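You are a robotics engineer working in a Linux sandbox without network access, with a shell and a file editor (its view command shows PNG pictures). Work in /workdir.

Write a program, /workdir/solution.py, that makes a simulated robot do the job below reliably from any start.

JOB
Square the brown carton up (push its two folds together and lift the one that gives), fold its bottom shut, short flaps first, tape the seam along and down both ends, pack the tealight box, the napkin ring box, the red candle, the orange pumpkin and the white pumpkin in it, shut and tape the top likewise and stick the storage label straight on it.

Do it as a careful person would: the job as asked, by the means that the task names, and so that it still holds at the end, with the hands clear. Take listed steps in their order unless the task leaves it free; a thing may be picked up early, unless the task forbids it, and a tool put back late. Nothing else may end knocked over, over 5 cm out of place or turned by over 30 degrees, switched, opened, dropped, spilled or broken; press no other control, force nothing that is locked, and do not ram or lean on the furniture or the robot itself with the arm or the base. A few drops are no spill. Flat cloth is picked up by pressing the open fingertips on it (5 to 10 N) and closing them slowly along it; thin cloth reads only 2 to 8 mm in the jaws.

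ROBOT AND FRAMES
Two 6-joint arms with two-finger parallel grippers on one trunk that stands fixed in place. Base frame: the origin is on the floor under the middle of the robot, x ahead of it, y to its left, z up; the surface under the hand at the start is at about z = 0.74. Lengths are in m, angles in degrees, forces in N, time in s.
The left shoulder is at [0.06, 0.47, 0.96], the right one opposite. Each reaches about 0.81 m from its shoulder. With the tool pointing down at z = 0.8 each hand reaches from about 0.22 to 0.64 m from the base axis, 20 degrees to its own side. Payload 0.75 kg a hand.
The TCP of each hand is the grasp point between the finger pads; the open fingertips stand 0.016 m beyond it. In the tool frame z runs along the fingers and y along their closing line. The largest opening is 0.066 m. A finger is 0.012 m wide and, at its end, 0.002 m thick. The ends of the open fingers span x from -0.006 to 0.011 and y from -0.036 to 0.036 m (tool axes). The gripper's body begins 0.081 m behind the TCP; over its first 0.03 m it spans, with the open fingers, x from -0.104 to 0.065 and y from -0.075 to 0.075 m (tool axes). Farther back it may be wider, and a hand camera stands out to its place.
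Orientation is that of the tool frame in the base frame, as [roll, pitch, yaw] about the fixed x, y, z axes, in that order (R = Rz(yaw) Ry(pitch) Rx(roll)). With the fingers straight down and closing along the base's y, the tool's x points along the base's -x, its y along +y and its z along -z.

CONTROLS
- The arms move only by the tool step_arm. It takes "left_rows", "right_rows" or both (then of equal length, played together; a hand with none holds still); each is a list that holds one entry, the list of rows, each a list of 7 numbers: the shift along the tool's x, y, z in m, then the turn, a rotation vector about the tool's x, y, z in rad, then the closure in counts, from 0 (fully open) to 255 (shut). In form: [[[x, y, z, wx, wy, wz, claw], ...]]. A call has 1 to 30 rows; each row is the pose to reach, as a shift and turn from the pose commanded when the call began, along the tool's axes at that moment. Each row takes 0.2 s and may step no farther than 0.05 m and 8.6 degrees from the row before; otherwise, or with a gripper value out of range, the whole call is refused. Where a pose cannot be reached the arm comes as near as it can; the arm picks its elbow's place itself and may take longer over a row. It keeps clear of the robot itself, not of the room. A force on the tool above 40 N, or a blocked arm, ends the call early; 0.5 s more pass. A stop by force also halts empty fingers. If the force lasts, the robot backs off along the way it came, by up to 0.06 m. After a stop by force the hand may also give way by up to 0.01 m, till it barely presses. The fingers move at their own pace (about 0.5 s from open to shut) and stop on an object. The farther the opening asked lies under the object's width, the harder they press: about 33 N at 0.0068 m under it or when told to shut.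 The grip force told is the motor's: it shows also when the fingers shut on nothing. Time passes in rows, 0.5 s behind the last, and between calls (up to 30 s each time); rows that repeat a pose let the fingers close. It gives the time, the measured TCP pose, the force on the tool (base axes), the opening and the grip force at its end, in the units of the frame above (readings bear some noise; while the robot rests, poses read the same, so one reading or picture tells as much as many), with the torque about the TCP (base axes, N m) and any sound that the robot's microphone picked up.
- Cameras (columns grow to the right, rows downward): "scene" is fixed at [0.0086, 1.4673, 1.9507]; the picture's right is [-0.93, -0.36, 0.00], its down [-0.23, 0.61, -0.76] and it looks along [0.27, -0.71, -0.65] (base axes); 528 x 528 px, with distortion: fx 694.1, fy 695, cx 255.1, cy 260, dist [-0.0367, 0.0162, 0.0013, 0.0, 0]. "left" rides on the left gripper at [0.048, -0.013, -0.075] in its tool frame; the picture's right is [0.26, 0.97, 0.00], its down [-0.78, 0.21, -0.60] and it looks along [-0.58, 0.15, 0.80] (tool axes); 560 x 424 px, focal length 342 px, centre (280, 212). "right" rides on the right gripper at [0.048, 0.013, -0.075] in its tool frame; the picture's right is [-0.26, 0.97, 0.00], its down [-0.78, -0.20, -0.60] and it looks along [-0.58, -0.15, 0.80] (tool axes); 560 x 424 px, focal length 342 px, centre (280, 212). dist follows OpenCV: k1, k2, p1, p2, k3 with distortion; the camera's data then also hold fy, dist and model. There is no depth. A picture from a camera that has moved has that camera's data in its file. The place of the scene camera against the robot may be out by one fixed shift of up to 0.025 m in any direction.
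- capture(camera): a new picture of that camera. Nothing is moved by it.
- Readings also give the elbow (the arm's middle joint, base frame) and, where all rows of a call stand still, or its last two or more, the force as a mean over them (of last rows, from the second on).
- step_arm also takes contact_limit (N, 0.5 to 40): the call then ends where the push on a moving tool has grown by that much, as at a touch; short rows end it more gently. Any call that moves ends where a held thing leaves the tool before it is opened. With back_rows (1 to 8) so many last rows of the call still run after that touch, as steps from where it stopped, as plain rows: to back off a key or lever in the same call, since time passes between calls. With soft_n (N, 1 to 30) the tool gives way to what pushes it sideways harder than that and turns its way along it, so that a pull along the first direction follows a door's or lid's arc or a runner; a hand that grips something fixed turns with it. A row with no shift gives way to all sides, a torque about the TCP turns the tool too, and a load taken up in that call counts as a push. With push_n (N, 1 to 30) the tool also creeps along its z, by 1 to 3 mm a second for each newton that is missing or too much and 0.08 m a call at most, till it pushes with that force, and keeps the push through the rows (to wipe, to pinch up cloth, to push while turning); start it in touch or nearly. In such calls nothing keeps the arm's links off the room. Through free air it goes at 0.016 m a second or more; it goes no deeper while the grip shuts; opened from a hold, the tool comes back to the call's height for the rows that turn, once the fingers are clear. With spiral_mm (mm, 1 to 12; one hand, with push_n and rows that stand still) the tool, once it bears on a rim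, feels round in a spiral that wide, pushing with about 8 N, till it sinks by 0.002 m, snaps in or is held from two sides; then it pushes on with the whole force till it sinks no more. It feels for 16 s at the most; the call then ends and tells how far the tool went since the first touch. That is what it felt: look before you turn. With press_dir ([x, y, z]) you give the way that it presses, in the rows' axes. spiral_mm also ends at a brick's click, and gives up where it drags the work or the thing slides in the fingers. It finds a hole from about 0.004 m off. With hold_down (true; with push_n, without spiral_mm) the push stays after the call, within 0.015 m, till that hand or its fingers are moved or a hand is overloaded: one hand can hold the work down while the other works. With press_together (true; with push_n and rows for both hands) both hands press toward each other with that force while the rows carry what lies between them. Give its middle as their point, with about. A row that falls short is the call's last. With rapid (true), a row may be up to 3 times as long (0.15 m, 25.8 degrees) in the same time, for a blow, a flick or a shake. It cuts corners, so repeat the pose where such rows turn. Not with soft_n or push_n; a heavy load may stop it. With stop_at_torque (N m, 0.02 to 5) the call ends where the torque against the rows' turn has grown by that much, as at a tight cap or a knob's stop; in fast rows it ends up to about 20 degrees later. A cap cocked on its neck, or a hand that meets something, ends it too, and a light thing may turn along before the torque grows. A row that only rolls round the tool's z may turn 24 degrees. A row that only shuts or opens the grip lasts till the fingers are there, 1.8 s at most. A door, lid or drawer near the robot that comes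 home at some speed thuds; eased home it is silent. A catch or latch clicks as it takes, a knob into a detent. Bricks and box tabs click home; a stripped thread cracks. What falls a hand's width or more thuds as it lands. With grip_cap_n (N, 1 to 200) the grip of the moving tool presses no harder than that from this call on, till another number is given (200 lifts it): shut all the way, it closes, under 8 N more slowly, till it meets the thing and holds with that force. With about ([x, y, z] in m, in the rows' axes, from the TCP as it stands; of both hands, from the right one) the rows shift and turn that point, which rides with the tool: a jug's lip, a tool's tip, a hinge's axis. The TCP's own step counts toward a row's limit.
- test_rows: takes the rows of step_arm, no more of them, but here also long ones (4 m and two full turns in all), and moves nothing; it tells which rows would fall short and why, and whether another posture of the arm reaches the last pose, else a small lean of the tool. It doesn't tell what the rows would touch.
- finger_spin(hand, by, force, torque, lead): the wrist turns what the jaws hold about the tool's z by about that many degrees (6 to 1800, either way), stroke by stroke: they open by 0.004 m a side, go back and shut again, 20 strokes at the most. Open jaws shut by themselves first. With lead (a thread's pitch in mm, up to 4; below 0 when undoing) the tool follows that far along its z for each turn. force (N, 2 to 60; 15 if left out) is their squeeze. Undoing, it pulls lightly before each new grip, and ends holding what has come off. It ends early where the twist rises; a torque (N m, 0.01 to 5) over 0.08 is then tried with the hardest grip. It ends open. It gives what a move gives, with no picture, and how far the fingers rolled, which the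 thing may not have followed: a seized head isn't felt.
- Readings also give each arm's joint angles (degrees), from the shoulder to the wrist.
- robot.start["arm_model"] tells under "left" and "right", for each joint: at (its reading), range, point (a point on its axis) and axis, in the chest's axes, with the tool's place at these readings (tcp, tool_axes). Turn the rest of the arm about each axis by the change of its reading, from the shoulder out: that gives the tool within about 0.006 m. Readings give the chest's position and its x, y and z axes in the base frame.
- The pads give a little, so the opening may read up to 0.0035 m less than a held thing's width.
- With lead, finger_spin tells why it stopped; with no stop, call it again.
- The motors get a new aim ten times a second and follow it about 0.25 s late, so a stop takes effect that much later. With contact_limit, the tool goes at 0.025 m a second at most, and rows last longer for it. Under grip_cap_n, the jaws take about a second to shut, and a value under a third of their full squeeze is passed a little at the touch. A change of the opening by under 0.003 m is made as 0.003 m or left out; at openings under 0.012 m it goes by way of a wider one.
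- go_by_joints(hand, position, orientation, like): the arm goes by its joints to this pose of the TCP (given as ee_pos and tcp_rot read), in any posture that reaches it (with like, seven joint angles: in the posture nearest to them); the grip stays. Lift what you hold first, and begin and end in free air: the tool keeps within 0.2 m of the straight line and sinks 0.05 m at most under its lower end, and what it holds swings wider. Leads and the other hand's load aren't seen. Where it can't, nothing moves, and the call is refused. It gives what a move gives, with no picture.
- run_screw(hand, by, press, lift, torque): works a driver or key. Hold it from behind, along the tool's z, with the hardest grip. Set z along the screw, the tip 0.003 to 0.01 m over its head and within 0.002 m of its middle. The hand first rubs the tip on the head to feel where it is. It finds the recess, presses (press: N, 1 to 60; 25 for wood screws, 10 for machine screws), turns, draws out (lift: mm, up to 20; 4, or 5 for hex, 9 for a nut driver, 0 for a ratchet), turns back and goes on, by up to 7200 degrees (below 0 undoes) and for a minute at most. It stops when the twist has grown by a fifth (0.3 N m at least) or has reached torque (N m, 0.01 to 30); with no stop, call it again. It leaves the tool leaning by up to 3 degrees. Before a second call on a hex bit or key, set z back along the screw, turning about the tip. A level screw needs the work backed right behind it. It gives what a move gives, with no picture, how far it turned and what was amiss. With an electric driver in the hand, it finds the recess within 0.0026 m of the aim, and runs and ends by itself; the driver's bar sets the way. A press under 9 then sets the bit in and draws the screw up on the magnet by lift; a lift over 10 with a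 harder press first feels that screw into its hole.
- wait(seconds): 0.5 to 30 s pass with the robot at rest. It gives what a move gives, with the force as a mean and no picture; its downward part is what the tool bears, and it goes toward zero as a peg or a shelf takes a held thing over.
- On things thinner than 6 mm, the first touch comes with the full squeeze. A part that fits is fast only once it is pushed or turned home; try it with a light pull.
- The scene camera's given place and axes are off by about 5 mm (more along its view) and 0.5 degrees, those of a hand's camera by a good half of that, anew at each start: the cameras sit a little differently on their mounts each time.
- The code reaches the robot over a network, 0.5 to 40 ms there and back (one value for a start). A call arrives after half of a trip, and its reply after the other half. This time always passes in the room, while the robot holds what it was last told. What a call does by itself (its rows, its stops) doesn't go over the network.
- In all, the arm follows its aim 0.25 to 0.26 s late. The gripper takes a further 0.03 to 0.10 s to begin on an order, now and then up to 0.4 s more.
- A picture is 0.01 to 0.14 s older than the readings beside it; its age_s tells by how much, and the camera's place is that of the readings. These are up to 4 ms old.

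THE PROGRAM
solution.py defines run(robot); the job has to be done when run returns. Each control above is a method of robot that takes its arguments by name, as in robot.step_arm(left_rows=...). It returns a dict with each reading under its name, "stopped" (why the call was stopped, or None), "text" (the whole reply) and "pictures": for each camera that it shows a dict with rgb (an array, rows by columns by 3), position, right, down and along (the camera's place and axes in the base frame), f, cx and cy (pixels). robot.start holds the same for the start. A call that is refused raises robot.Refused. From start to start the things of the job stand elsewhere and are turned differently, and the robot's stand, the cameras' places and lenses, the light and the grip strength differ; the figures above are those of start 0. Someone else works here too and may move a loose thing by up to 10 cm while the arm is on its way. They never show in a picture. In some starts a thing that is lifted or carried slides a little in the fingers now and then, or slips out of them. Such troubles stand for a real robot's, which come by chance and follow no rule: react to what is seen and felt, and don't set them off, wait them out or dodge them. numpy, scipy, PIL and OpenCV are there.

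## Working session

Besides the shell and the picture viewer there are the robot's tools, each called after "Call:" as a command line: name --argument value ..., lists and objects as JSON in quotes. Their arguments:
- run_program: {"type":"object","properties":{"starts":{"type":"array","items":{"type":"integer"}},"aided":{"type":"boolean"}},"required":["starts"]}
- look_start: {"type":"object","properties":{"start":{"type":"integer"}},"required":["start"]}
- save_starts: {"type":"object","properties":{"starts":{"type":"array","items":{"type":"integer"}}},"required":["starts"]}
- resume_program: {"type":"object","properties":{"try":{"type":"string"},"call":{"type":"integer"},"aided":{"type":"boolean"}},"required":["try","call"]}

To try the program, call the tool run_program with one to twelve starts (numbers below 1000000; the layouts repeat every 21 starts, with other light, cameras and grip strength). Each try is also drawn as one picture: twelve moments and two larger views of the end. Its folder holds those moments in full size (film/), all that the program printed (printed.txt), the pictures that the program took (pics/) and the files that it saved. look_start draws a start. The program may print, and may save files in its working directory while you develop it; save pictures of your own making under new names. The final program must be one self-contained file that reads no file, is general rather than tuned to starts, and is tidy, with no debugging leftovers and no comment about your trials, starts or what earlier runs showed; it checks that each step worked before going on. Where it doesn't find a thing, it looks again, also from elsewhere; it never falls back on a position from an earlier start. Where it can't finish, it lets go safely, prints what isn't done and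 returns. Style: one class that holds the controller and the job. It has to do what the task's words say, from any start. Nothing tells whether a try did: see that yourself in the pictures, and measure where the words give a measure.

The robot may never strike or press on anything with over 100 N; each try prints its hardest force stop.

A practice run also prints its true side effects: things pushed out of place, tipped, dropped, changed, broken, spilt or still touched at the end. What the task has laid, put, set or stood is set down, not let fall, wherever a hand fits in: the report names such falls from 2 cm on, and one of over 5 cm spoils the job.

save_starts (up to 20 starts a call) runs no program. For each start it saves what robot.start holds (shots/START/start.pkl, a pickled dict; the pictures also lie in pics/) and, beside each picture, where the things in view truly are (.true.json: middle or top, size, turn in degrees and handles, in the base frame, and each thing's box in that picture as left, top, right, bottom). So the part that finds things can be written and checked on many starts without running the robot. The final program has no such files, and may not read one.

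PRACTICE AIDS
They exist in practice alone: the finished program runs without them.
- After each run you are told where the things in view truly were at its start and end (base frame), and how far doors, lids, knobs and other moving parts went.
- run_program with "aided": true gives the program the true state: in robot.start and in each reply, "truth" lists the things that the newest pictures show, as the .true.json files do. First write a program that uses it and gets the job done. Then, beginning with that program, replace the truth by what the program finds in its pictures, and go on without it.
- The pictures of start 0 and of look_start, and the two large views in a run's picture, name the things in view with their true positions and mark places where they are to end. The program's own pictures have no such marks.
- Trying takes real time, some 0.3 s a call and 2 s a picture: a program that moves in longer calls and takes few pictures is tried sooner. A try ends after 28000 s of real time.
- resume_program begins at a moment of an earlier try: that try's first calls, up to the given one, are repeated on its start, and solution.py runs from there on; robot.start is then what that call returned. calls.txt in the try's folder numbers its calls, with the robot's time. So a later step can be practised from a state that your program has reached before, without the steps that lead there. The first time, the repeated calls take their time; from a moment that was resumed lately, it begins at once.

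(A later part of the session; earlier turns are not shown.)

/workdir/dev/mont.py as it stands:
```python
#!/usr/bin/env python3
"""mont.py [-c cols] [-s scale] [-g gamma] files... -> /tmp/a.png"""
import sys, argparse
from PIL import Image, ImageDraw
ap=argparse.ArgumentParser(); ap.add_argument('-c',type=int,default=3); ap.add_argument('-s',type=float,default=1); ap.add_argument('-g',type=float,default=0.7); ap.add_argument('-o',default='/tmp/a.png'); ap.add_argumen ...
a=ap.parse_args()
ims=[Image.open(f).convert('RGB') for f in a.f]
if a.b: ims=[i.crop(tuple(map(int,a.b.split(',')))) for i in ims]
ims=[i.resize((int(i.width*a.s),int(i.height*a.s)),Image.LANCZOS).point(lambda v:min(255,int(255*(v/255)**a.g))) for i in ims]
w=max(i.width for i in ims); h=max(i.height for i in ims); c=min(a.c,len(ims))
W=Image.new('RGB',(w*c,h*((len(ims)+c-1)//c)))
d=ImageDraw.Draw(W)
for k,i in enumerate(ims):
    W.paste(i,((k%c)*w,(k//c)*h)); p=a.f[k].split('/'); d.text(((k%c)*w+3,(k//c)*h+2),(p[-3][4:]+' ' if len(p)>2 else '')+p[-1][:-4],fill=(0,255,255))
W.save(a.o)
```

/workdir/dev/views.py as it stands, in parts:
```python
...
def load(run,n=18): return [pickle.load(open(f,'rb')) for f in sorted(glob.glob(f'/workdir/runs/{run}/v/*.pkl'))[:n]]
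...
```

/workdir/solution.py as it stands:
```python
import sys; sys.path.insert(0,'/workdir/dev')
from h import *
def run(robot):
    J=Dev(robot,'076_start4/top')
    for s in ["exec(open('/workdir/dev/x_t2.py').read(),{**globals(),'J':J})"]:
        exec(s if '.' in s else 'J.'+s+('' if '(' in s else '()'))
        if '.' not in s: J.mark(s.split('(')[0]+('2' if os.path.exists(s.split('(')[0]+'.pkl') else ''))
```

```bash
cd /workdir && cat src/15_plan.py src/90_job.py dev/h.py
```

```text
    # ---------------------------------------------------------------- planning moves

    def room(self, *without):
        """Solids of the furniture, the loose things and the carton, but for those named."""
        solids = [] if "table" in without else [block(np.eye(4), [0, -1, 0], [1.2, 1, TABLE])]
        solids += self.fixtures
        for name, frame in self.things.items():
            if name not in without:
                solids += thing_solids(name, frame)
        return solids + ([] if "carton" in without or not self.carton else carton_solids(self.carton))

    def margin(self, hand, q, solids, width=0.066):
        """How far an arm, its hand and what it holds keep from solids in a posture."""
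        arm = self.arms[hand]
        joints, tool = arm_chain(hand, q + arm.offsets)[0], self.tool_at(hand, q)
        points = [apply(tool, HAND_POINTS), apply(tool, finger_points(width))]
        if arm.holds:
            points += [apply(frame, block_points(-half, half, 0.025) if len(half) == 3 else lathe([half, half * [1, -1]]))
                       for frame, half in thing_solids(arm.holds, tool @ arm.grip)]
        upper_arm = pose((joints[1] + joints[2]) / 2, aim(joints[2] - joints[1], X + Y)), np.array([0.05, 0.15])
        return min(clearance(np.vstack(points), [*solids, upper_arm]), clearance(np.linspace(joints[2], joints[3], 12), solids, 0.085) - 0.035)

    def route(self, hand, target):
        """Postures by way of which an arm gets to a target posture clear of everything, and without holding the gun flat.

        Ways are grown at random from both ends till two of them can be joined.
        """
        armed = self.arms[hand].holds == GUN
        ends = np.array([self.arms[hand].goal, target])
        behind = block(pose([0.69, 0.1, TABLE], turn(Y, 38)), [0, -0.45, 0.12], [0.2, 0.45, 0.45])
        groups = [self.room(), self.arm_solids(OTHER[hand]), [behind]]
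        margins = np.array([[self.margin(hand, q, solids) for q in ends] for solids in groups])
        steepest = max(0.4, *[abs(self.tool_at(hand, q)[2, 2]) for q in ends]) + 0.03 if armed else 1

        def is_clear(q):
            gain = 0.04 * 0.995 ** tried * np.linalg.norm((ends - q) * SWEEP, axis=1)
            return abs(self.tool_at(hand, q)[2, 2]) <= steepest and all(
                self.margin(hand, q, solids) > min(0.03, *(near + gain)) - 0.004 for solids, near in zip(groups, margins))

        def is_open(start, end):
            return all(map(is_clear, self.dice.permutation(stages([start, end], 0.4))))

        def step_from(q):
            if self.dice.uniform() < 0.3:
                up, back = self.dice.uniform(0, (0.12, 0.07))
                return nearest_posture(hand, pose(up * Z) @ arm_chain(hand, q)[2] @ pose(-back * Z), q)[0]
            high = ends[self.dice.integers(2, size=6), range(6)]
            high[:3] = high[0] * self.dice.uniform(0.3, 1), *np.radians([-25, 115 if armed else 80])
            if armed:
                high[3:5] = np.copysign((1.5, 0.38), high[3:5])
            return q + min(1, self.dice.uniform(0, min(1.5, 0.2 + tried / 20))) * (self.dice.normal(high, min(0.4, tried / 300)) - q)

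        ways = [[ends[0]]], [[ends[1]]]
        for tried in range(1200):
            own, others = ways[tried % 2], ways[1 - tried % 2]
            way = own[int(len(own) * self.dice.uniform() ** 2)]
            if tried:
                way = [*way, step_from(way[-1])]
                if not (in_range(way[-1], 0.01) and way[-1][2] > 0.25 and is_open(*way[-2:])):
                    continue
                own.append(way)
            for other in sorted(others, key=lambda other: np.linalg.norm((other[-1] - way[-1]) * SWEEP))[:3]:
                if is_open(way[-1], other[-1]):
                    route = other + way[::-1] if tried % 2 else way + other[::-1]
                    for k in range(len(route) - 2, 0, -1):
                        if is_open(route[k - 1], route[k + 1]):
                            del route[k]
                    if tried > 100: self.say("route", hand, tried, len(route), margins.ravel())
                    return route[1:]
        raise Unfinished(f"the {hand} arm finds no free way")

    def travel(self, hand, q):
        self.swing(**{hand: self.route(hand, q)})

    def follow(self, hand, q, path):
        """Postures along a path of poses, beginning with q at the first; None if the arm cannot follow."""
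        try:
            return self.track({hand: q}, {hand: path}, 0.15, 50, 0.03)[hand]
        except Unfinished:
            return None

    def best(self, hand, path_of, options, solids, width=0.066, enough=0.015, onward=False):
        """The option whose path a hand can follow with most room, the earlier ones being preferred.

        Gives the option, the posture to begin in and the room; None if there is no path to follow.
        With onward, the hand is to go straight to the path from where it is.
        """
        best, top = None, -np.inf
        for rank, option in enumerate(options):
            liking = -0.005 * rank / len(options)
            if top > enough + liking - 1e-4:
                break
            path = path_of(*option)
            if not all(self.postures(hand, tool) for tool in path):
                continue
            for q in (self.follow(hand, self.arms[hand].goal, path[:1]) or [])[-1:] if onward else self.postures(hand, path[0]):
                chain = self.follow(hand, q, path)
                if chain:
                    room = min(self.margin(hand, step, solids, width) for step in chain)
                    straight = max(0, 0.3 - min(abs(step[4]) for step in chain))
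                    merit = min(room, enough) + liking - straight / 40 - 1e-6 * np.abs(q - self.arms[hand].goal).sum()
                    if merit > top:
                        best, top = SimpleNamespace(option=option, path=path, posture=q, room=room), merit
        return best

    def can(self, *choices):
        """Whether there is room for the best of some choices."""
        found = self.best(*choices)
        return found is not None and found.room > -0.004

    def plan(self, hand, path_of, options=((),), solids=(), width=0.066, onward=False):
        """Like best, where the job cannot go on without a path."""
        found = self.best(hand, path_of, options, solids, width, onward=onward)
        if found is None or found.room < -0.012:
            raise Unfinished(f"the {hand} hand has no {'room' if found else 'reach'} for its {path_of.__name__}")
        self.say("plan", hand, path_of.__name__, [o for o in found.option if np.ndim(o) < 2], round(found.room * 1e3), *(np.degrees([self.arms[hand].goal, found.posture]).round().astype(int) if getattr(self, "verbose", 0) else ()))
        return found

    def begin(self, hand, path_of, options=((),), solids=(), width=0.066):
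        """Plan a path and bring the hand to its beginning."""
        found = self.plan(hand, path_of, options, solids, width)
        self.travel(hand, found.posture)
        return found

    def rest(self, *hands):
        for hand in hands:
            self.travel(hand, np.radians(GUN_REST if self.arms[hand].holds == GUN else REST))

    def aim_camera(self, hand, target, bearing=0, slope=55, distance=0.35):
        """Bring a hand's camera to face a target, from a bearing beside the way to its shoulder."""
        arm = self.arms[hand]
        home = unit((SHOULDER[hand] - target) * [1, 1, 0])
        solids = self.room() + self.arm_solids(OTHER[hand])
        choices = []
        for aside, lower, farther, roll in itertools.product((0, -20, 20, -40, 40), (0, -12, 12), (0, 0.06), range(0, 360, 45)):
            way = turn(Z, bearing + aside) @ turn(np.cross(home, Z), slope - lower) @ home
            tool = pose(target + (distance + farther) * way, aim(-way, home) @ turn(Z, roll)) @ inverse(arm.mount)
            choices += [(np.abs(q - arm.goal).sum() + abs(aside) / 8 + abs(lower) / 6 + 30 * farther, q)
                        for q in self.postures(hand, tool, 0.1)]
        for _, q in sorted(choices, key=lambda choice: choice[0]):
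            if self.margin(hand, q, solids) > 0.035:
                return self.travel(hand, q)
        raise Unfinished(f"the {hand} camera cannot be brought to face {np.round(target, 2)}")

    def view_of(self, hand, target, *where):
        self.aim_camera(hand, target, *where)
        self.pause(0.5)
        return self.look(hand)

    # ---------------------------------------------------------------- the job

    def take_stock(self, views=None):
        """Calibrate the arms and find everything on the table."""
        views = views or self.survey()
        self.balance_colours(views)
        self.table_edge = self.find_table_edge(views)
        carton, quality = self.fit_carton(views, lying_carton(self.spot_flat_carton(views), 2), 0.004, 1, 0, 0)
        self.report_carton(carton, quality, [])
        self.carton, self.things = carton, {}
        for name in [name for name in (GUN, LABEL, *ITEMS) if not self.recognise(name, views)]:
            self.locate("left" if name in ITEMS else "right", name)
        self.fixtures.append(block(self.things[LABEL], [-0.034, -0.061, -0.075], [0.086, 0.061, 0]))

    def seal(self):
        """Tape the seam, put the gun back and check the tape."""
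        if not self.taped:
            self.tape_seam()
        if self.gun_place is not None:
            if not self.arms["right"].holds:
                self.fetch_gun()
            self.return_gun()
        self.check_tape()

    def back_off(self, hand):
        """Draw a hand away from whatever it is close to."""
        arm = self.arms[hand]
        solids = self.room() + self.arm_solids(OTHER[hand])
        for _ in range(3):
            if self.margin(hand, arm.goal, solids, arm.width) > 0.02:
                return
            ways = [-self.goal(hand)[:3, 2], *[unit(way) for way in itertools.product((0, -1, 1), (0, -1, 1), (1, 0)) if any(way)]]
            chains = [self.follow(hand, arm.goal, [self.shifted(hand, far * way) for far in np.linspace(0.008, 0.048, 6)]) for way in ways]
            self.play({hand: max(filter(None, chains), default=[arm.goal],
                                 key=lambda chain: sum(self.margin(hand, q, solids, arm.width) for q in chain))})

    def recover(self):
        """After a trouble: stop pushing, note what has left the hands, and bring them to rest."""
        self.relax()
        self.pause(3)
        for hand, arm in self.arms.items():
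            if arm.holds and arm.width < HELD_WIDTH.get(arm.holds, ITEM_WIDTH)[0]:
                self.release(hand)
            elif not arm.holds and arm.claw == SHUT:
                self.claw(3, 200, **{hand: closure(0.03)})
        for hand in HANDS:
            self.back_off(hand)
        self.rest("left")
        self.draw_in_gun()
        self.rest("right")
        self.troubled = True

    def attempt(self, step, *details):
        """Do a step, beginning it anew after a trouble; tell whether it got done."""
        for again in range(TRIES):
            try:
                if again:
                    self.recover()
                step(*details)
                self.troubled = False
                return True
            except (Unfinished, self.robot.Refused) as trouble:
                self.complain(trouble)
        return False

    def complain(self, trouble):
        print(f"Trouble: {trouble}.")

    def let_go(self):
        """Set down what the hands still hold, and bring them to rest."""
        self.recover()
        if self.arms["right"].holds == GUN:
            self.return_gun()
        for hand, arm in self.arms.items():
            if arm.holds:
                self.set_down(hand)
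        self.rest(*HANDS)

    def work(self):
        def shut(end):
            return [(f"fold the {end}'s short flaps", self.fold_short_flaps), (f"fold the {end}'s long flaps", self.fold_long_flaps),
                    (f"tape the {end} and put the gun back", self.seal)]

        steps = [("find the things", self.take_stock), ("clear the way", self.clear_way), ("square the carton up", self.square_up),
                 ("stand it bottom up", self.stand_up), *shut("bottom"), ("lay it down", self.lay_down), ("set it upright", self.set_upright),
                 *[(f"pack the {name}", self.pack, name) for name in ITEMS], *shut("top"), ("stick the label on", self.stick_label),
                 ("bring the hands clear", self.rest, *HANDS)]
        while steps and self.attempt(*steps[0][1:]):
            steps.pop(0)
        if steps:
            self.attempt(self.let_go)
            print("Not done: " + "; ".join(step[0] for step in steps) + ".")
        else:
            print("The carton is packed, taped and labelled.")


def run(robot):
    CartonPacker(robot).work()
import sys, os, pickle, time
sys.path.insert(0,'/workdir/dev')
from job import *
np.set_printoptions(precision=4,suppress=True,linewidth=200)
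DRY=[]
class Proxy:
    def __init__(s,r): s.r=r; s.n=0; s.start=r.start; s.Refused=r.Refused; s.T={}; s.fresh=set(); s.up(r.start)
    def up(s,x):
        s.fresh=set()
        for t in x.get('truth',[]) or []:
            n=t['name'].replace('brown carton ',''); s.T[n]=t; s.fresh.add(n)
    def __getattr__(s,k):
        f=getattr(s.r,k)
        def g(**a):
            x=f(**a); s.n+=1; s.up(x)
            extra=[l for l in x['text'].split('\n') if not l.startswith(('time:','left_','right_','chest','taken','stops so far','stopped in','heard: rip')) and 'joints allow' not in l]
            if x.get('stopped') or extra: [print(f'[{s.n}] !! {k}',x.get('stopped'),extra,file=f,flush=True) for f in (open('log.txt','a'),)]
            return x
        return g
class Dev(CartonPacker):
    def __init__(self,robot,state=None):
        if state is None: super().__init__(Proxy(robot))
        else:
            d=pickle.load(open(state if state[0]=='/' else '/workdir/runs/'+state+'.pkl','rb')); n=d.pop('_n'); T=d.pop('_T')
            self.__dict__.update(d); self.robot=Proxy(robot); self.robot.n=n; self.robot.T={**T,**self.robot.T}; self.heard=''
            fresh=CartonPacker(robot) if 'left_joint angles' in robot.start else None
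            for h in HANDS:
                for k,v in fresh.arms[h].__dict__.items(): self.arms[h].__dict__.setdefault(k,v)
            for k,v in fresh.__dict__.items(): self.__dict__.setdefault(k,v)
            if 'time' in robot.start: print('resumed',n,self.reply['time'],robot.start['time'])
        os.makedirs('v',exist_ok=True)
    def say(self,*a): print(f'[{self.robot.n} {self.reply["time"]:.0f}s]',*[round(float(x),4) if isinstance(x,(float,np.floating)) else x for x in a],flush=True,file=open('log.txt','a'))
    def note(self,reply):
        super().note(reply)
        with open('log.pk','ab') as f: pickle.dump({h:(self.robot.n,reply['time'],a.sent,a.read,a.goal,a.push,np.array(reply[h+'_force']),np.array(reply[h+'_moment']),a.width) for h,a in self.arms.items()},f)
        return reply
    def mark(self,name):
        self.note(self.robot.wait(seconds=0.5))
        d={k:v for k,v in self.__dict__.items() if k!='robot'}; d['_n']=self.robot.n; d['_T']=self.robot.T
        pickle.dump(d,open(name+'.pkl','wb')); self.say('MARK',name)
    def look(self,hand,tag=''):
        v=super().look(hand); v.truth={k:self.robot.T[k] for k in self.robot.fresh}; v.tools={h:self.tool(h) for h in HANDS}; v.n=self.robot.n
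        pickle.dump(v,open(f'v/{self.robot.n:04d}_{hand}{tag}.pkl','wb')); cv2.imwrite(f'v/{self.robot.n:04d}_{hand}{tag}.jpg',v.rgb[...,::-1])
        return v
    def report_carton(self,c,q,views):
        T=self.robot.T; e=''
        if 'left wall' in T and 'right wall' in T:
            B=true_box(self,0); e='err %s y%.1f'%(((c.frame-B)[:3,3]*1e3).round(),(np.degrees(np.arctan2(-c.frame[0,1],c.frame[1,1])-np.arctan2(B[1,0],B[0,0]))+90)%180-90)
        self.say('carton q%.2f'%q,e,'skew %.1f'%c.skew,c.upper.round()); self.st('',''); pickle.dump((self.carton,c,[v.n for v in views]),open(f'v/{self.robot.n:04d}.fit','wb'))
        for v in views: cv2.imwrite(f'v/{v.n:04d}_fit.jpg',draw(v,carton_solids(c)))
    def report_thing(self,name,frame,match,q):
        t=self.robot.T.get({GUN:'red tape gun',LABEL:'storage label'}.get(name,name)); e=''
        if t: e=((frame[:3,3]-np.array(t['handles'][0] if name==GUN else t['centre']))*1e3).round(),'y%.0f'%((np.degrees(np.arctan2(frame[1,0],frame[0,0]))-t['yaw']+45)%90-45)
        self.say('see',name,'m%.2f q%.2f'%(match,q),*e)
    def report_gun(self,frame=None,q=0,views=(),tag=''):
        arm=self.arms['right']; G=self.tool('right')@arm.grip; g=self.robot.T.get('red tape gun'); B=self.carton.frame
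        if frame is not None:
            D=inverse(G)@frame; self.say('gun fit q%.2f'%q,(D[:3,3]*1e3).round(),np.degrees(rotvec(D[:3,:3])).round(1)); G=frame
            for v in views:
                im=np.ascontiguousarray(v.rgb[...,::-1]); im[~v.clear]//=2
                for _,p in SHAPES[GUN]+[(0,lathe([(.012,-.025),(.012,.025)],ROLLER[:2]))]: cv2.polylines(im,[cv2.convexHull(project(v,apply(G,p))[0].round().astype(np.int32))],True,(255,255,0))
                cv2.imwrite(f'v/{v.n:04d}_fit.jpg',im)
        e=''
        if g:
            hd=np.array(g['handles'][0]); d=G[:3,:3].T@(np.array(g['centre'])-hd); T=self.robot.T
            sw=np.cross(unit([.0934,.017,0]),unit(d)); ro=hd+G[:3,:3]@cv2.Rodrigues(sw)[0]@[.2345,-.035,0]
            e='true',(apply(inverse(true_box(self,0)),ro)*1e3).round().astype(int),'sw',np.degrees(sw[1:]).round().astype(int)
        self.say(tag,(apply(inverse(B)@G,ROLLER)*1e3).round().astype(int),*e,'w%.1f F%d q2 %.1f'%(arm.width*1e3,np.linalg.norm(arm.force),np.degrees(arm.asked-arm.read)[1]),self.heard.replace('heard: ',''))
    def report_label(self,tag,q=0,frame=None,views=()):
        if not views: self.snap()
        t=self.robot.T.get('storage label'); arm=self.arms['right']; e=''
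        if t:
            F=self.tool('right')@arm.grip if arm.holds and tag!='laid' else self.carton.frame@pose(.058*Z,turn(Z,90))
            e=(apply(inverse(F),t['centre'])*1e3).round(),'tilt',t['tilt'],'y%.0f'%((t['yaw']-np.degrees(np.arctan2(F[1,1],F[0,1]))+45)%90-45)
        if frame is not None: D=inverse(F)@frame if t else frame; e=(*e,'fit',(D[:3,3]*1e3).round(),np.degrees(rotvec(D[:3,:3])).round(1))
        for v in views:
            im=np.ascontiguousarray(v.rgb[...,::-1]); cv2.polylines(im,[cv2.convexHull(project(v,apply(frame,SHAPES[LABEL][0][1]))[0].round().astype(np.int32))],True,(255,0,0)); cv2.imwrite(f'v/{v.n:04d}_fit.jpg',im)
        self.say('label',tag,'q%.2f'%q,*e)
    def attempt(self,step,*d):
        self.stepname=step.__name__+''.join('_'+x.split()[0] for x in d[:1] if x not in HANDS)
        while os.path.exists(self.stepname+'.pkl'): self.stepname+='2'
        self.say('STEP',self.stepname)
        if step.__name__=='let_go' and not getattr(self,'LETGO',0): return
        ok=super().attempt(step,*d)
        if ok: self.done=getattr(self,'done',0)+1; self.mark(self.stepname)
        return ok
    def complain(self,t):
        import traceback
        self.nt=getattr(self,'nt',0)+1; self.say('TROUBLE',self.nt,self.stepname,str(t)[:130],'@',' '.join(f'{f.name}:{f.lineno}' for f in traceback.extract_tb(t.__traceback__)[1:]))
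        self.snap('_trouble'); self.mark(f'trouble{self.nt}')
    def go_on(self,most=99):
        """work() without the steps already done"""
        A,k=self.attempt,[0]; d0=getattr(self,'done',0)
        def att(*a):
            k[0]+=1
            return True if k[0]<=d0 or k[0]>d0+most else A(*a)
        type(self).attempt,old=(lambda s,*a:att(*a)),type(self).attempt
        self.work()
    def snap(self,tag=''):
        p=self.robot.capture(camera='scene')['pictures']['scene']; cv2.imwrite(f'v/{self.robot.n:04d}_scene{tag}.jpg',p['rgb'][...,::-1])
    def st(self,tag='',hands='lr'):
        T=self.robot.T; F=self.robot.fresh
        a=' '.join(''.join(w[0] for w in n.split())+f'={T[n]["now"]:.1f}' for n in sorted(F) if 'now' in T[n] and abs(T[n]['now'])>0.6 and not('bottom' in n and abs(T[n]['now']-90)<.6) and n!='back wall' and not(n=='left wall' and 'right wall' in F))
        c=T['brown carton'] if 'brown carton' in F else None
        self.say(tag,a,'C(%d %d %d y%d t%d)'%(*np.round(np.array(c['centre'])*1e3),c['yaw'],c['tilt']) if c else '',*['|%s e%d,%d,%d F%.1f,%.1f,%.0f w%.1f'%(h[0],*np.round((self.tool(h)-self.goal(h))[:3,3]*1e3),*self.felt(h),self.arms[h].width*1e3) for h in HANDS if h[0] in hands])

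def readlog(run):
    out=[]
    with open(f'/workdir/runs/{run}/log.pk','rb') as f:
        while True:
            try: out.append(pickle.load(f))
            except EOFError: return out
def true_box(J,off=(-0.001,0.005,0)):
    T=J.robot.T; l,r=np.array(T['left wall']['centre']),np.array(T['right wall']['centre']); d=l-r
    return pose((l+r)/2+off,turn(Z,np.degrees(np.arctan2(-d[0],d[1]))))

def draw(v,solids):
    im=np.ascontiguousarray(v.rgb[...,::-1]); im[~v.clear]//=2
    P=np.vstack([apply(f,corners(-h,h)) for f,h in solids]); l,t=along_lines(P,np.vstack([BLOCK_EDGES+k for k in range(0,len(P),8)]),.006)
    S=P[l[:,0]]*(1-t)+P[l[:,1]]*t
    for c,r in project(v,S[~hidden(v.frame[:3,3],S,solids)])[0].round().astype(int):
        if 0<=c<560 and 0<=r<424: im[r,c]=(255,255,0)
    return im
```

```bash
cd /workdir; cat dev/go.py dev/lg.sh
```

```text
"""go.py STATE step step ...  -> writes solution.py"""
import sys,build; build.write()
st=sys.argv[1]; steps=sys.argv[2:]
open('/workdir/solution.py','w').write(f'''import sys; sys.path.insert(0,'/workdir/dev')
from h import *
def run(robot):
    J=Dev(robot{'' if st=='-' else ','+repr(st)})
    for s in {steps!r}:
        exec(s if '.' in s else 'J.'+s+('' if '(' in s else '()'))
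        if '.' not in s: J.mark(s.split('(')[0]+('2' if os.path.exists(s.split('(')[0]+'.pkl') else ''))
''')
#!/bin/bash
cut -c1-150 /workdir/runs/$1/log.txt | sed 's/  */ /g; s/\[ /[/g; s/ [0-9]*s\]/]/; s/ F[0-9]* q2 [-.0-9]*//; s/true/t/'
```

```bash
cd /workdir && grep -n -A14 '^SHAPES' src/00_head.py | cut -c1-200; ls -t dev/*.py | head -20; for f in $(ls -t dev/x_*.py | head -4 | tail -3); do echo "== $f"; cat $f | cut -c1-220; done; ls runs | tail -30 | tr '\n' ' '
```

```text
dev/job.py
dev/x_t2.py
dev/sim_stubs.py
dev/h.py
dev/x_pry.py
dev/sim.py
dev/x_t1.py
dev/x_tape.py
dev/x_pack.py
dev/x_turn.py
dev/off.py
dev/go.py
dev/ed.py
dev/t_spot.py
dev/views.py
dev/layouts.py
dev/geo.py
dev/x_long.py
dev/x_stand.py
dev/dry.py
== dev/x_pry.py
import job
arm=J.arms['right']
def test(beta,x,z,flip=0):
    job.GUN_GRIP=pose([x,0,z],turn(Y,-beta)@aim(-Z,-Y)@turn(Z,180*flip))
    J.say('#### beta',beta,x,z)
    try: J.fetch_gun()
    except Unfinished as e:
        J.say('fail',e); J.relax(); J.claw(right=OPEN); J.move(right=J.goal('right')@pose(-.07*Z)); return
    up=J.goal('right'); low=pose(-.16*Z)@up; J.move(.08,right=low)
    P=arm.grip@pose([x,0,0])
    for th in (0,4,8,12,16,20,25,30):
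        try: J.move(.05,15,right=[low@P@pose(rotation=turn(Z,-th))@inverse(P)]*3)
        except Unfinished as e: J.say('fail',e); break
        G=J.tool('right')@arm.grip; g=J.robot.T['red tape gun']; d=G[:3,:3].T@(np.array(g['centre'])-g['handles'][0])
        J.say(th,'M %.2f'%(np.array(J.reply['right_moment'])@G[:3,2]),'w%.1f'%(arm.width*1e3),'sw',np.degrees(np.cross(unit([.0934,.017,0]),unit(d))[1:]).round(),(apply(inverse(G),g['handles'][0])*1e3).round())
        if arm.width>.026: break
    J.move(.05,20,right=[low,up]); J.report_gun(); J.return_gun()
for c in CONF: test(*c)
== dev/x_t1.py
exec(open('/workdir/dev/x_tape.py').read())
prep()
ramp(-beside,.016,-75,Y,(2.4,2.8,3.2,3.6,4,4.4,4.8))
for z in (.011,.006,.001,-.004,.046,.031,.036,.026,.021,.041,.051,.056): ramp(-beside,z,-75,Y,(3,3.7,4.5))
== dev/x_tape.py
top = CREASE[0] + CARD / 2
over, beside = top + ROLLER_RADIUS, HALF[1] + CARD / 2 + ROLLER_RADIUS
arm=J.arms['right']
def prep(first=-75,last=55):
    J.fetch_gun(); J.measure_gun(); J.see_carton(("left", "left"), skew=0.5, flaps=(5, 1, 5, 1)); box=J.carton.frame
    def roll(): return [J.at_roller(*s) for s in ((-beside - 0.025, 0.03, 0), (-beside, 0.01, first), (-beside, over, first), (-0.1, over, 0), (0, over, 0), (0.11, over, 0),(beside + 0.005, top, last), (beside, 0.01, las
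    def bear(): return [box @ at_tip([0, .06, top + z], turn(Z, 90) @ turn(Y, 40) @ aim(-Z, -Y)) for z in (0.072, 0.005)]
    J.begin('right',roll); J.arms["left"].claw, J.arms["left"].point = OPEN, TIP * Z
    p=J.begin('left',bear).path; J.move(exact=True,left=p[0]); J.move(.03,left=p[1]); J.press(left=-10*Z)
    J.set_roller(-beside, 0.03, 0, Y, 0.015, learn=True); J.mark('held')
def ramp(y,z,lean,way,forces):
    J.heard=''; J.set_roller(y,z,lean,way); J.report_gun(tag='set')
    for f in forces:
        J.heard=''; J.press(right=f*J.carton.frame[:3,:3]@way); J.report_gun(tag=f)
053_start13 054_start13 055_start13 056_start13 057_start13 058_start13 059_start13 060_start13 061_start13 062_start13 063_start13 064_start13 065_start13 066_start13 067_start13 068_start13 069_start13 070_start13 071_start13 072_start0 072_start1 072_start2 072_start3 072_start4 072_start5 073_start0 074_start4 075_start4 076_start4 077_start4 
```

```bash
cd /workdir && grep -n -B1 -A12 'SHAPES = ' src/00_head.py | cut -c1-200; dev/lg.sh 075_start4 | grep -v plan | head -90
```

```text
[167] #### beta 0 0.0595 0.009
[170] see tape gun m1.72 q0.80 [-6. -1. 2.] y-0
[172] see tape gun m0.00 q0.57 [-8. -3. 0.] y-0
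[177] grasp tape gun 0.0221 20.5
[178] [-76 -401 37] t [-71 -395 37] sw [1 0] w21.9 
[180] 0 M -0.11 w21.9 sw [1. 0.] [6. 1. -3.]
[181] 4 M 0.38 w21.9 sw [1. 0.] [6. 1. -3.]
[182] 8 M 0.50 w22.1 sw [-1. 3.] [6. -2. -5.]
[183] 12 M 0.59 w23.0 sw [-4. 6.] [6. -5. -9.]
[184] 16 M 0.57 w23.5 sw [-6. 9.] [7. -8. -11.]
[185] 20 M 0.60 w24.3 sw [-8. 12.] [8. -10. -13.]
[186] 25 M 1.00 w25.1 sw [-10. 14.] [8. -12. -15.]
[187] 30 M 1.18 w26.2 sw [-8. 16.] [10. -15. -13.]
[188] [-75 -403 36] t [-101 -432 56] sw [-16 1] w21.9 
[190] [-75 -401 -109] t [-100 -429 -90] sw [-15 0] w21.9 
[193] #### beta 0 0.057 0
[196] see tape gun m1.76 q0.79 [-8. 1. 5.] y-0
[199] see tape gun m0.00 q0.61 [-7. -4. 1.] y0
[204] grasp tape gun 0.0219 21.5
[205] [-73 -403 37] t [-65 -397 38] sw [1 0] w21.9 
[207] 0 M -0.11 w21.9 sw [1. -0.] [7. 2. -4.]
[208] 4 M 0.37 w21.9 sw [1. 1.] [7. 1. -5.]
[209] 8 M 0.52 w22.4 sw [-2. 3.] [8. -1. -7.]
[210] 12 M 0.58 w23.0 sw [-3. 6.] [7. -4. -9.]
[211] 16 M 0.60 w23.5 sw [-5. 9.] [8. -6. -11.]
[212] 20 M 0.64 w24.3 sw [-7. 11.] [8. -9. -13.]
[213] 25 M 0.95 w25.1 sw [-9. 14.] [9. -11. -15.]
[214] 30 M 1.32 w26.2 sw [-8. 16.] [10. -13. -13.]
[215] [-71 -404 37] t [-89 -426 52] sw [-12 0] w21.9 
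[217] [-73 -404 -106] t [-91 -426 -92] sw [-12 0] w21.9 
[220] #### beta -22 0.048 0.005
[223] see tape gun m1.78 q0.77 [-7. 0. 4.] y-0
[226] see tape gun m0.00 q0.65 [-8. -4. 1.] y-0
[229] grasp tape gun 0.0219 21.1
[230] [-72 -407 34] t [-67 -403 33] sw [1 0] w21.9 
[232] 0 M -0.22 w21.9 sw [1. -0.] [7. 1. -3.]
[233] 4 M 0.37 w21.9 sw [0. 1.] [7. 1. -4.]
[234] 8 M 0.59 w21.9 sw [-1. 2.] [7. -0. -5.]
[235] 12 M 0.66 w22.4 sw [-5. 4.] [7. -1. -7.]
[236] 16 M 0.69 w23.2 sw [-7. 6.] [8. -3. -8.]
[237] 20 M 0.88 w24.3 sw [-7. 10.] [8. -6. -9.]
[238] 25 M 1.25 w25.1 sw [-7. 12.] [9. -7. -8.]
[239] 30 M 1.36 w26.7 sw [-5. 16.] [11. -10. -7.]
[240] [-70 -406 32] t [-81 -425 43] sw [-9 0] w21.9 
[243] [-69 -407 -104] t [-80 -427 -92] sw [-9 0] w21.9 
[246] #### beta 22 0.063 0.005
[249] see tape gun m1.78 q0.74 [-8. -0. 5.] y0
[251] see tape gun m0.00 q0.57 [-8. -4. 0.] y-0
[255] grasp tape gun 0.0232 20.9
[256] [-63 -411 39] t [-54 -406 40] sw [2 0] w21.9 
[258] 0 M -0.30 w21.9 sw [2. -1.] [9. 2. -2.]
[259] 4 M 0.32 w21.9 sw [1. 0.] [9. 1. -3.]
[260] 8 M 0.57 w21.9 sw [1. 2.] [9. -1. -3.]
[261] 12 M 0.54 w22.4 sw [-1. 4.] [9. -3. -6.]
[262] 16 M 0.70 w23.2 sw [-3. 7.] [9. -6. -8.]
[263] 20 M 0.72 w24.3 sw [-5. 11.] [11. -11. -11.]
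[264] 25 M 0.74 w25.1 sw [-8. 14.] [12. -13. -14.]
[265] 30 M 0.82 w26.2 sw [-10. 16.] [13. -17. -17.]
[266] [-62 -412 38] t [-80 -437 55] sw [-13 1] w21.9 
[269] [-60 -409 -104] t [-78 -434 -87] sw [-13 0] w21.9 
[272] #### beta 38 0.063 0.005
[275] see tape gun m1.80 q0.75 [-7. 0. 4.] y0
[280] see tape gun m0.00 q0.62 [-5. -3. -1.] y1
[284] grasp tape gun 0.0238 20.0
[285] [-52 -406 38] t [-46 -401 35] sw [1 -1] w21.9 
[287] 0 M -0.27 w21.9 sw [1. -1.] [7. 1. -3.]
[288] 4 M 0.32 w21.9 sw [1. -0.] [7. 1. -3.]
[289] 8 M 0.58 w21.9 sw [0. 1.] [8. -1. -3.]
[290] 12 M 0.69 w22.7 sw [-2. 5.] [8. -5. -6.]
[291] 16 M 0.71 w23.5 sw [-5. 7.] [9. -7. -11.]
[292] 20 M 0.75 w24.0 sw [-7. 10.] [11. -10. -13.]
[293] 25 M 0.76 w25.1 sw [-11. 12.] [12. -13. -18.]
[294] 30 M 0.61 w25.9 sw [-15. 15.] [14. -16. -22.]
[295] [-52 -404 37] t [-80 -438 59] sw [-18 1] w21.9 
[297] [-54 -398 -109] t [-90 -425 -86] sw [-18 1] w21.9 
```

```bash
cd /workdir && grep -n -A10 '^SHAPES\|"tealight box": \[' src/00_head.py | cut -c1-200 | head -20; ls runs/072_start5/v | head -60 | tr '\n' ' '; cat start0/pics/000_scene.json | head -50 | tr -d ' \n'; python3 dev/mont.py -c 1 -s 2 runs/072_start5/pics/000_scene.png 2>&1 | tail -1; ls runs/072_start5/pics | head -5
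```

```text
0005_left.jpg 0005_left.pkl 0006_right.jpg 0006_right.pkl 0009_left.jpg 0009_left.pkl 0010_right.jpg 0010_right.pkl 0013_left.jpg 0013_left.pkl 0014_right.jpg 0014_right.pkl 0017_left.jpg 0017_left.pkl 0018_right.jpg 0018_right.pkl 0021_left.jpg 0021_left.pkl 0022_right.jpg 0022_right.pkl 0025_left.jpg 0025_left.pkl 0026_right.jpg 0026_right.pkl 0029_left.jpg 0029_left.pkl 0030_right.jpg 0030_right.pkl 0033_left.jpg 0033_left.pkl 0034_right.jpg 0034_right.pkl 0037_left.jpg 0037_left.pkl 0038.fit 0038_right.jpg 0038_right.pkl 0043_fit.jpg 0043_left.jpg 0043_left.pkl 0046.fit 0046_fit.jpg 0046_right.jpg 0046_right.pkl 0056_fit.jpg 0056_left.jpg 0056_left.pkl 0059.fit 0059_fit.jpg 0059_right.jpg 0059_right.pkl 0089_fit.jpg 0089_left.jpg 0089_left.pkl 0092.fit 0092_fit.jpg 0092_right.jpg 0092_right.pkl 0110_fit.jpg 0110_left.jpg {"position":[0.0086,1.4673,1.9507],"right":[-0.9337,-0.3581,0.0],"down":[-0.2326,0.6064,-0.7604],"along":[0.2723,-0.71,-0.6494],"f":694.1,"cx":255.1,"cy":260.0,"fy":695.0,"dist":[-0.0367,0.0162,0.0013,0.0,0],"model":"radial","age_s":0.028}000_left.json
000_left.png
000_right.json
000_right.png
000_scene.json
```

View /workdir/start0/pics/000_scene.png

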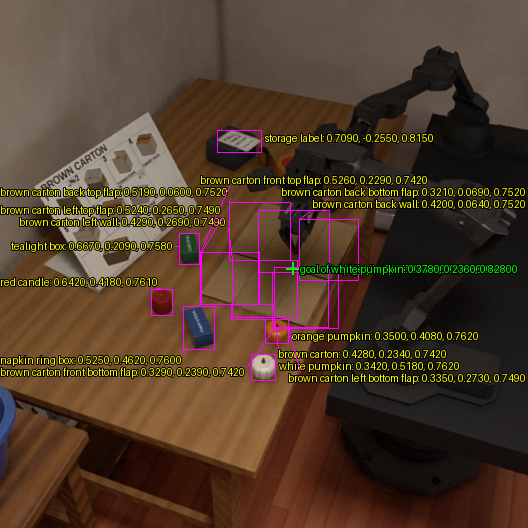

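```bash
cd /workdir && cat > /tmp/tr.py <<'E'
import json,cv2,numpy as np,glob
ims=[]
for r in ['072_start0','072_start1','072_start2','072_start4']:
    c=json.load(open(f'runs/{r}/pics/000_scene.json')); im=cv2.imread(f'runs/{r}/pics/000_scene.png'); print(r,c['position'])
    im=(255*(im/255.)**.45).astype(np.uint8); im=cv2.resize(im,None,fx=1.4,fy=1.4)
    R=np.array([c['right'],c['down'],c['along']]); K=np.array([[c['f'],0,c['cx']],[0,c.get('fy',c['f']),c['cy']],[0,0,1]])
    def P(p): return (cv2.projectPoints(np.array(p,float),cv2.Rodrigues(R)[0],-R@np.array(c['position']),K,np.array(c['dist'],float))[0][:,0]*1.4).round().astype(int)
    for x,col in ((.15,(0,0,255)),(.12,(0,255,0)),(.09,(255,255,0))):
        for p in P([(x,y,.833) for y in np.arange(-.6,.61,.05)]): cv2.circle(im,tuple(map(int,p)),1,col,-1)
    ims.append(im)
cv2.imwrite('/tmp/a.png',np.vstack([np.hstack(ims[:2]),np.hstack(ims[2:])]))
E
python3 /tmp/tr.py
```

```text
072_start0 [0.0086, 1.4673, 1.9507]
072_start1 [0.177, 1.0754, 1.6878]
072_start2 [0.2193, 0.7813, 1.3826]
072_start4 [-0.0632, 1.401, 1.8808]
```

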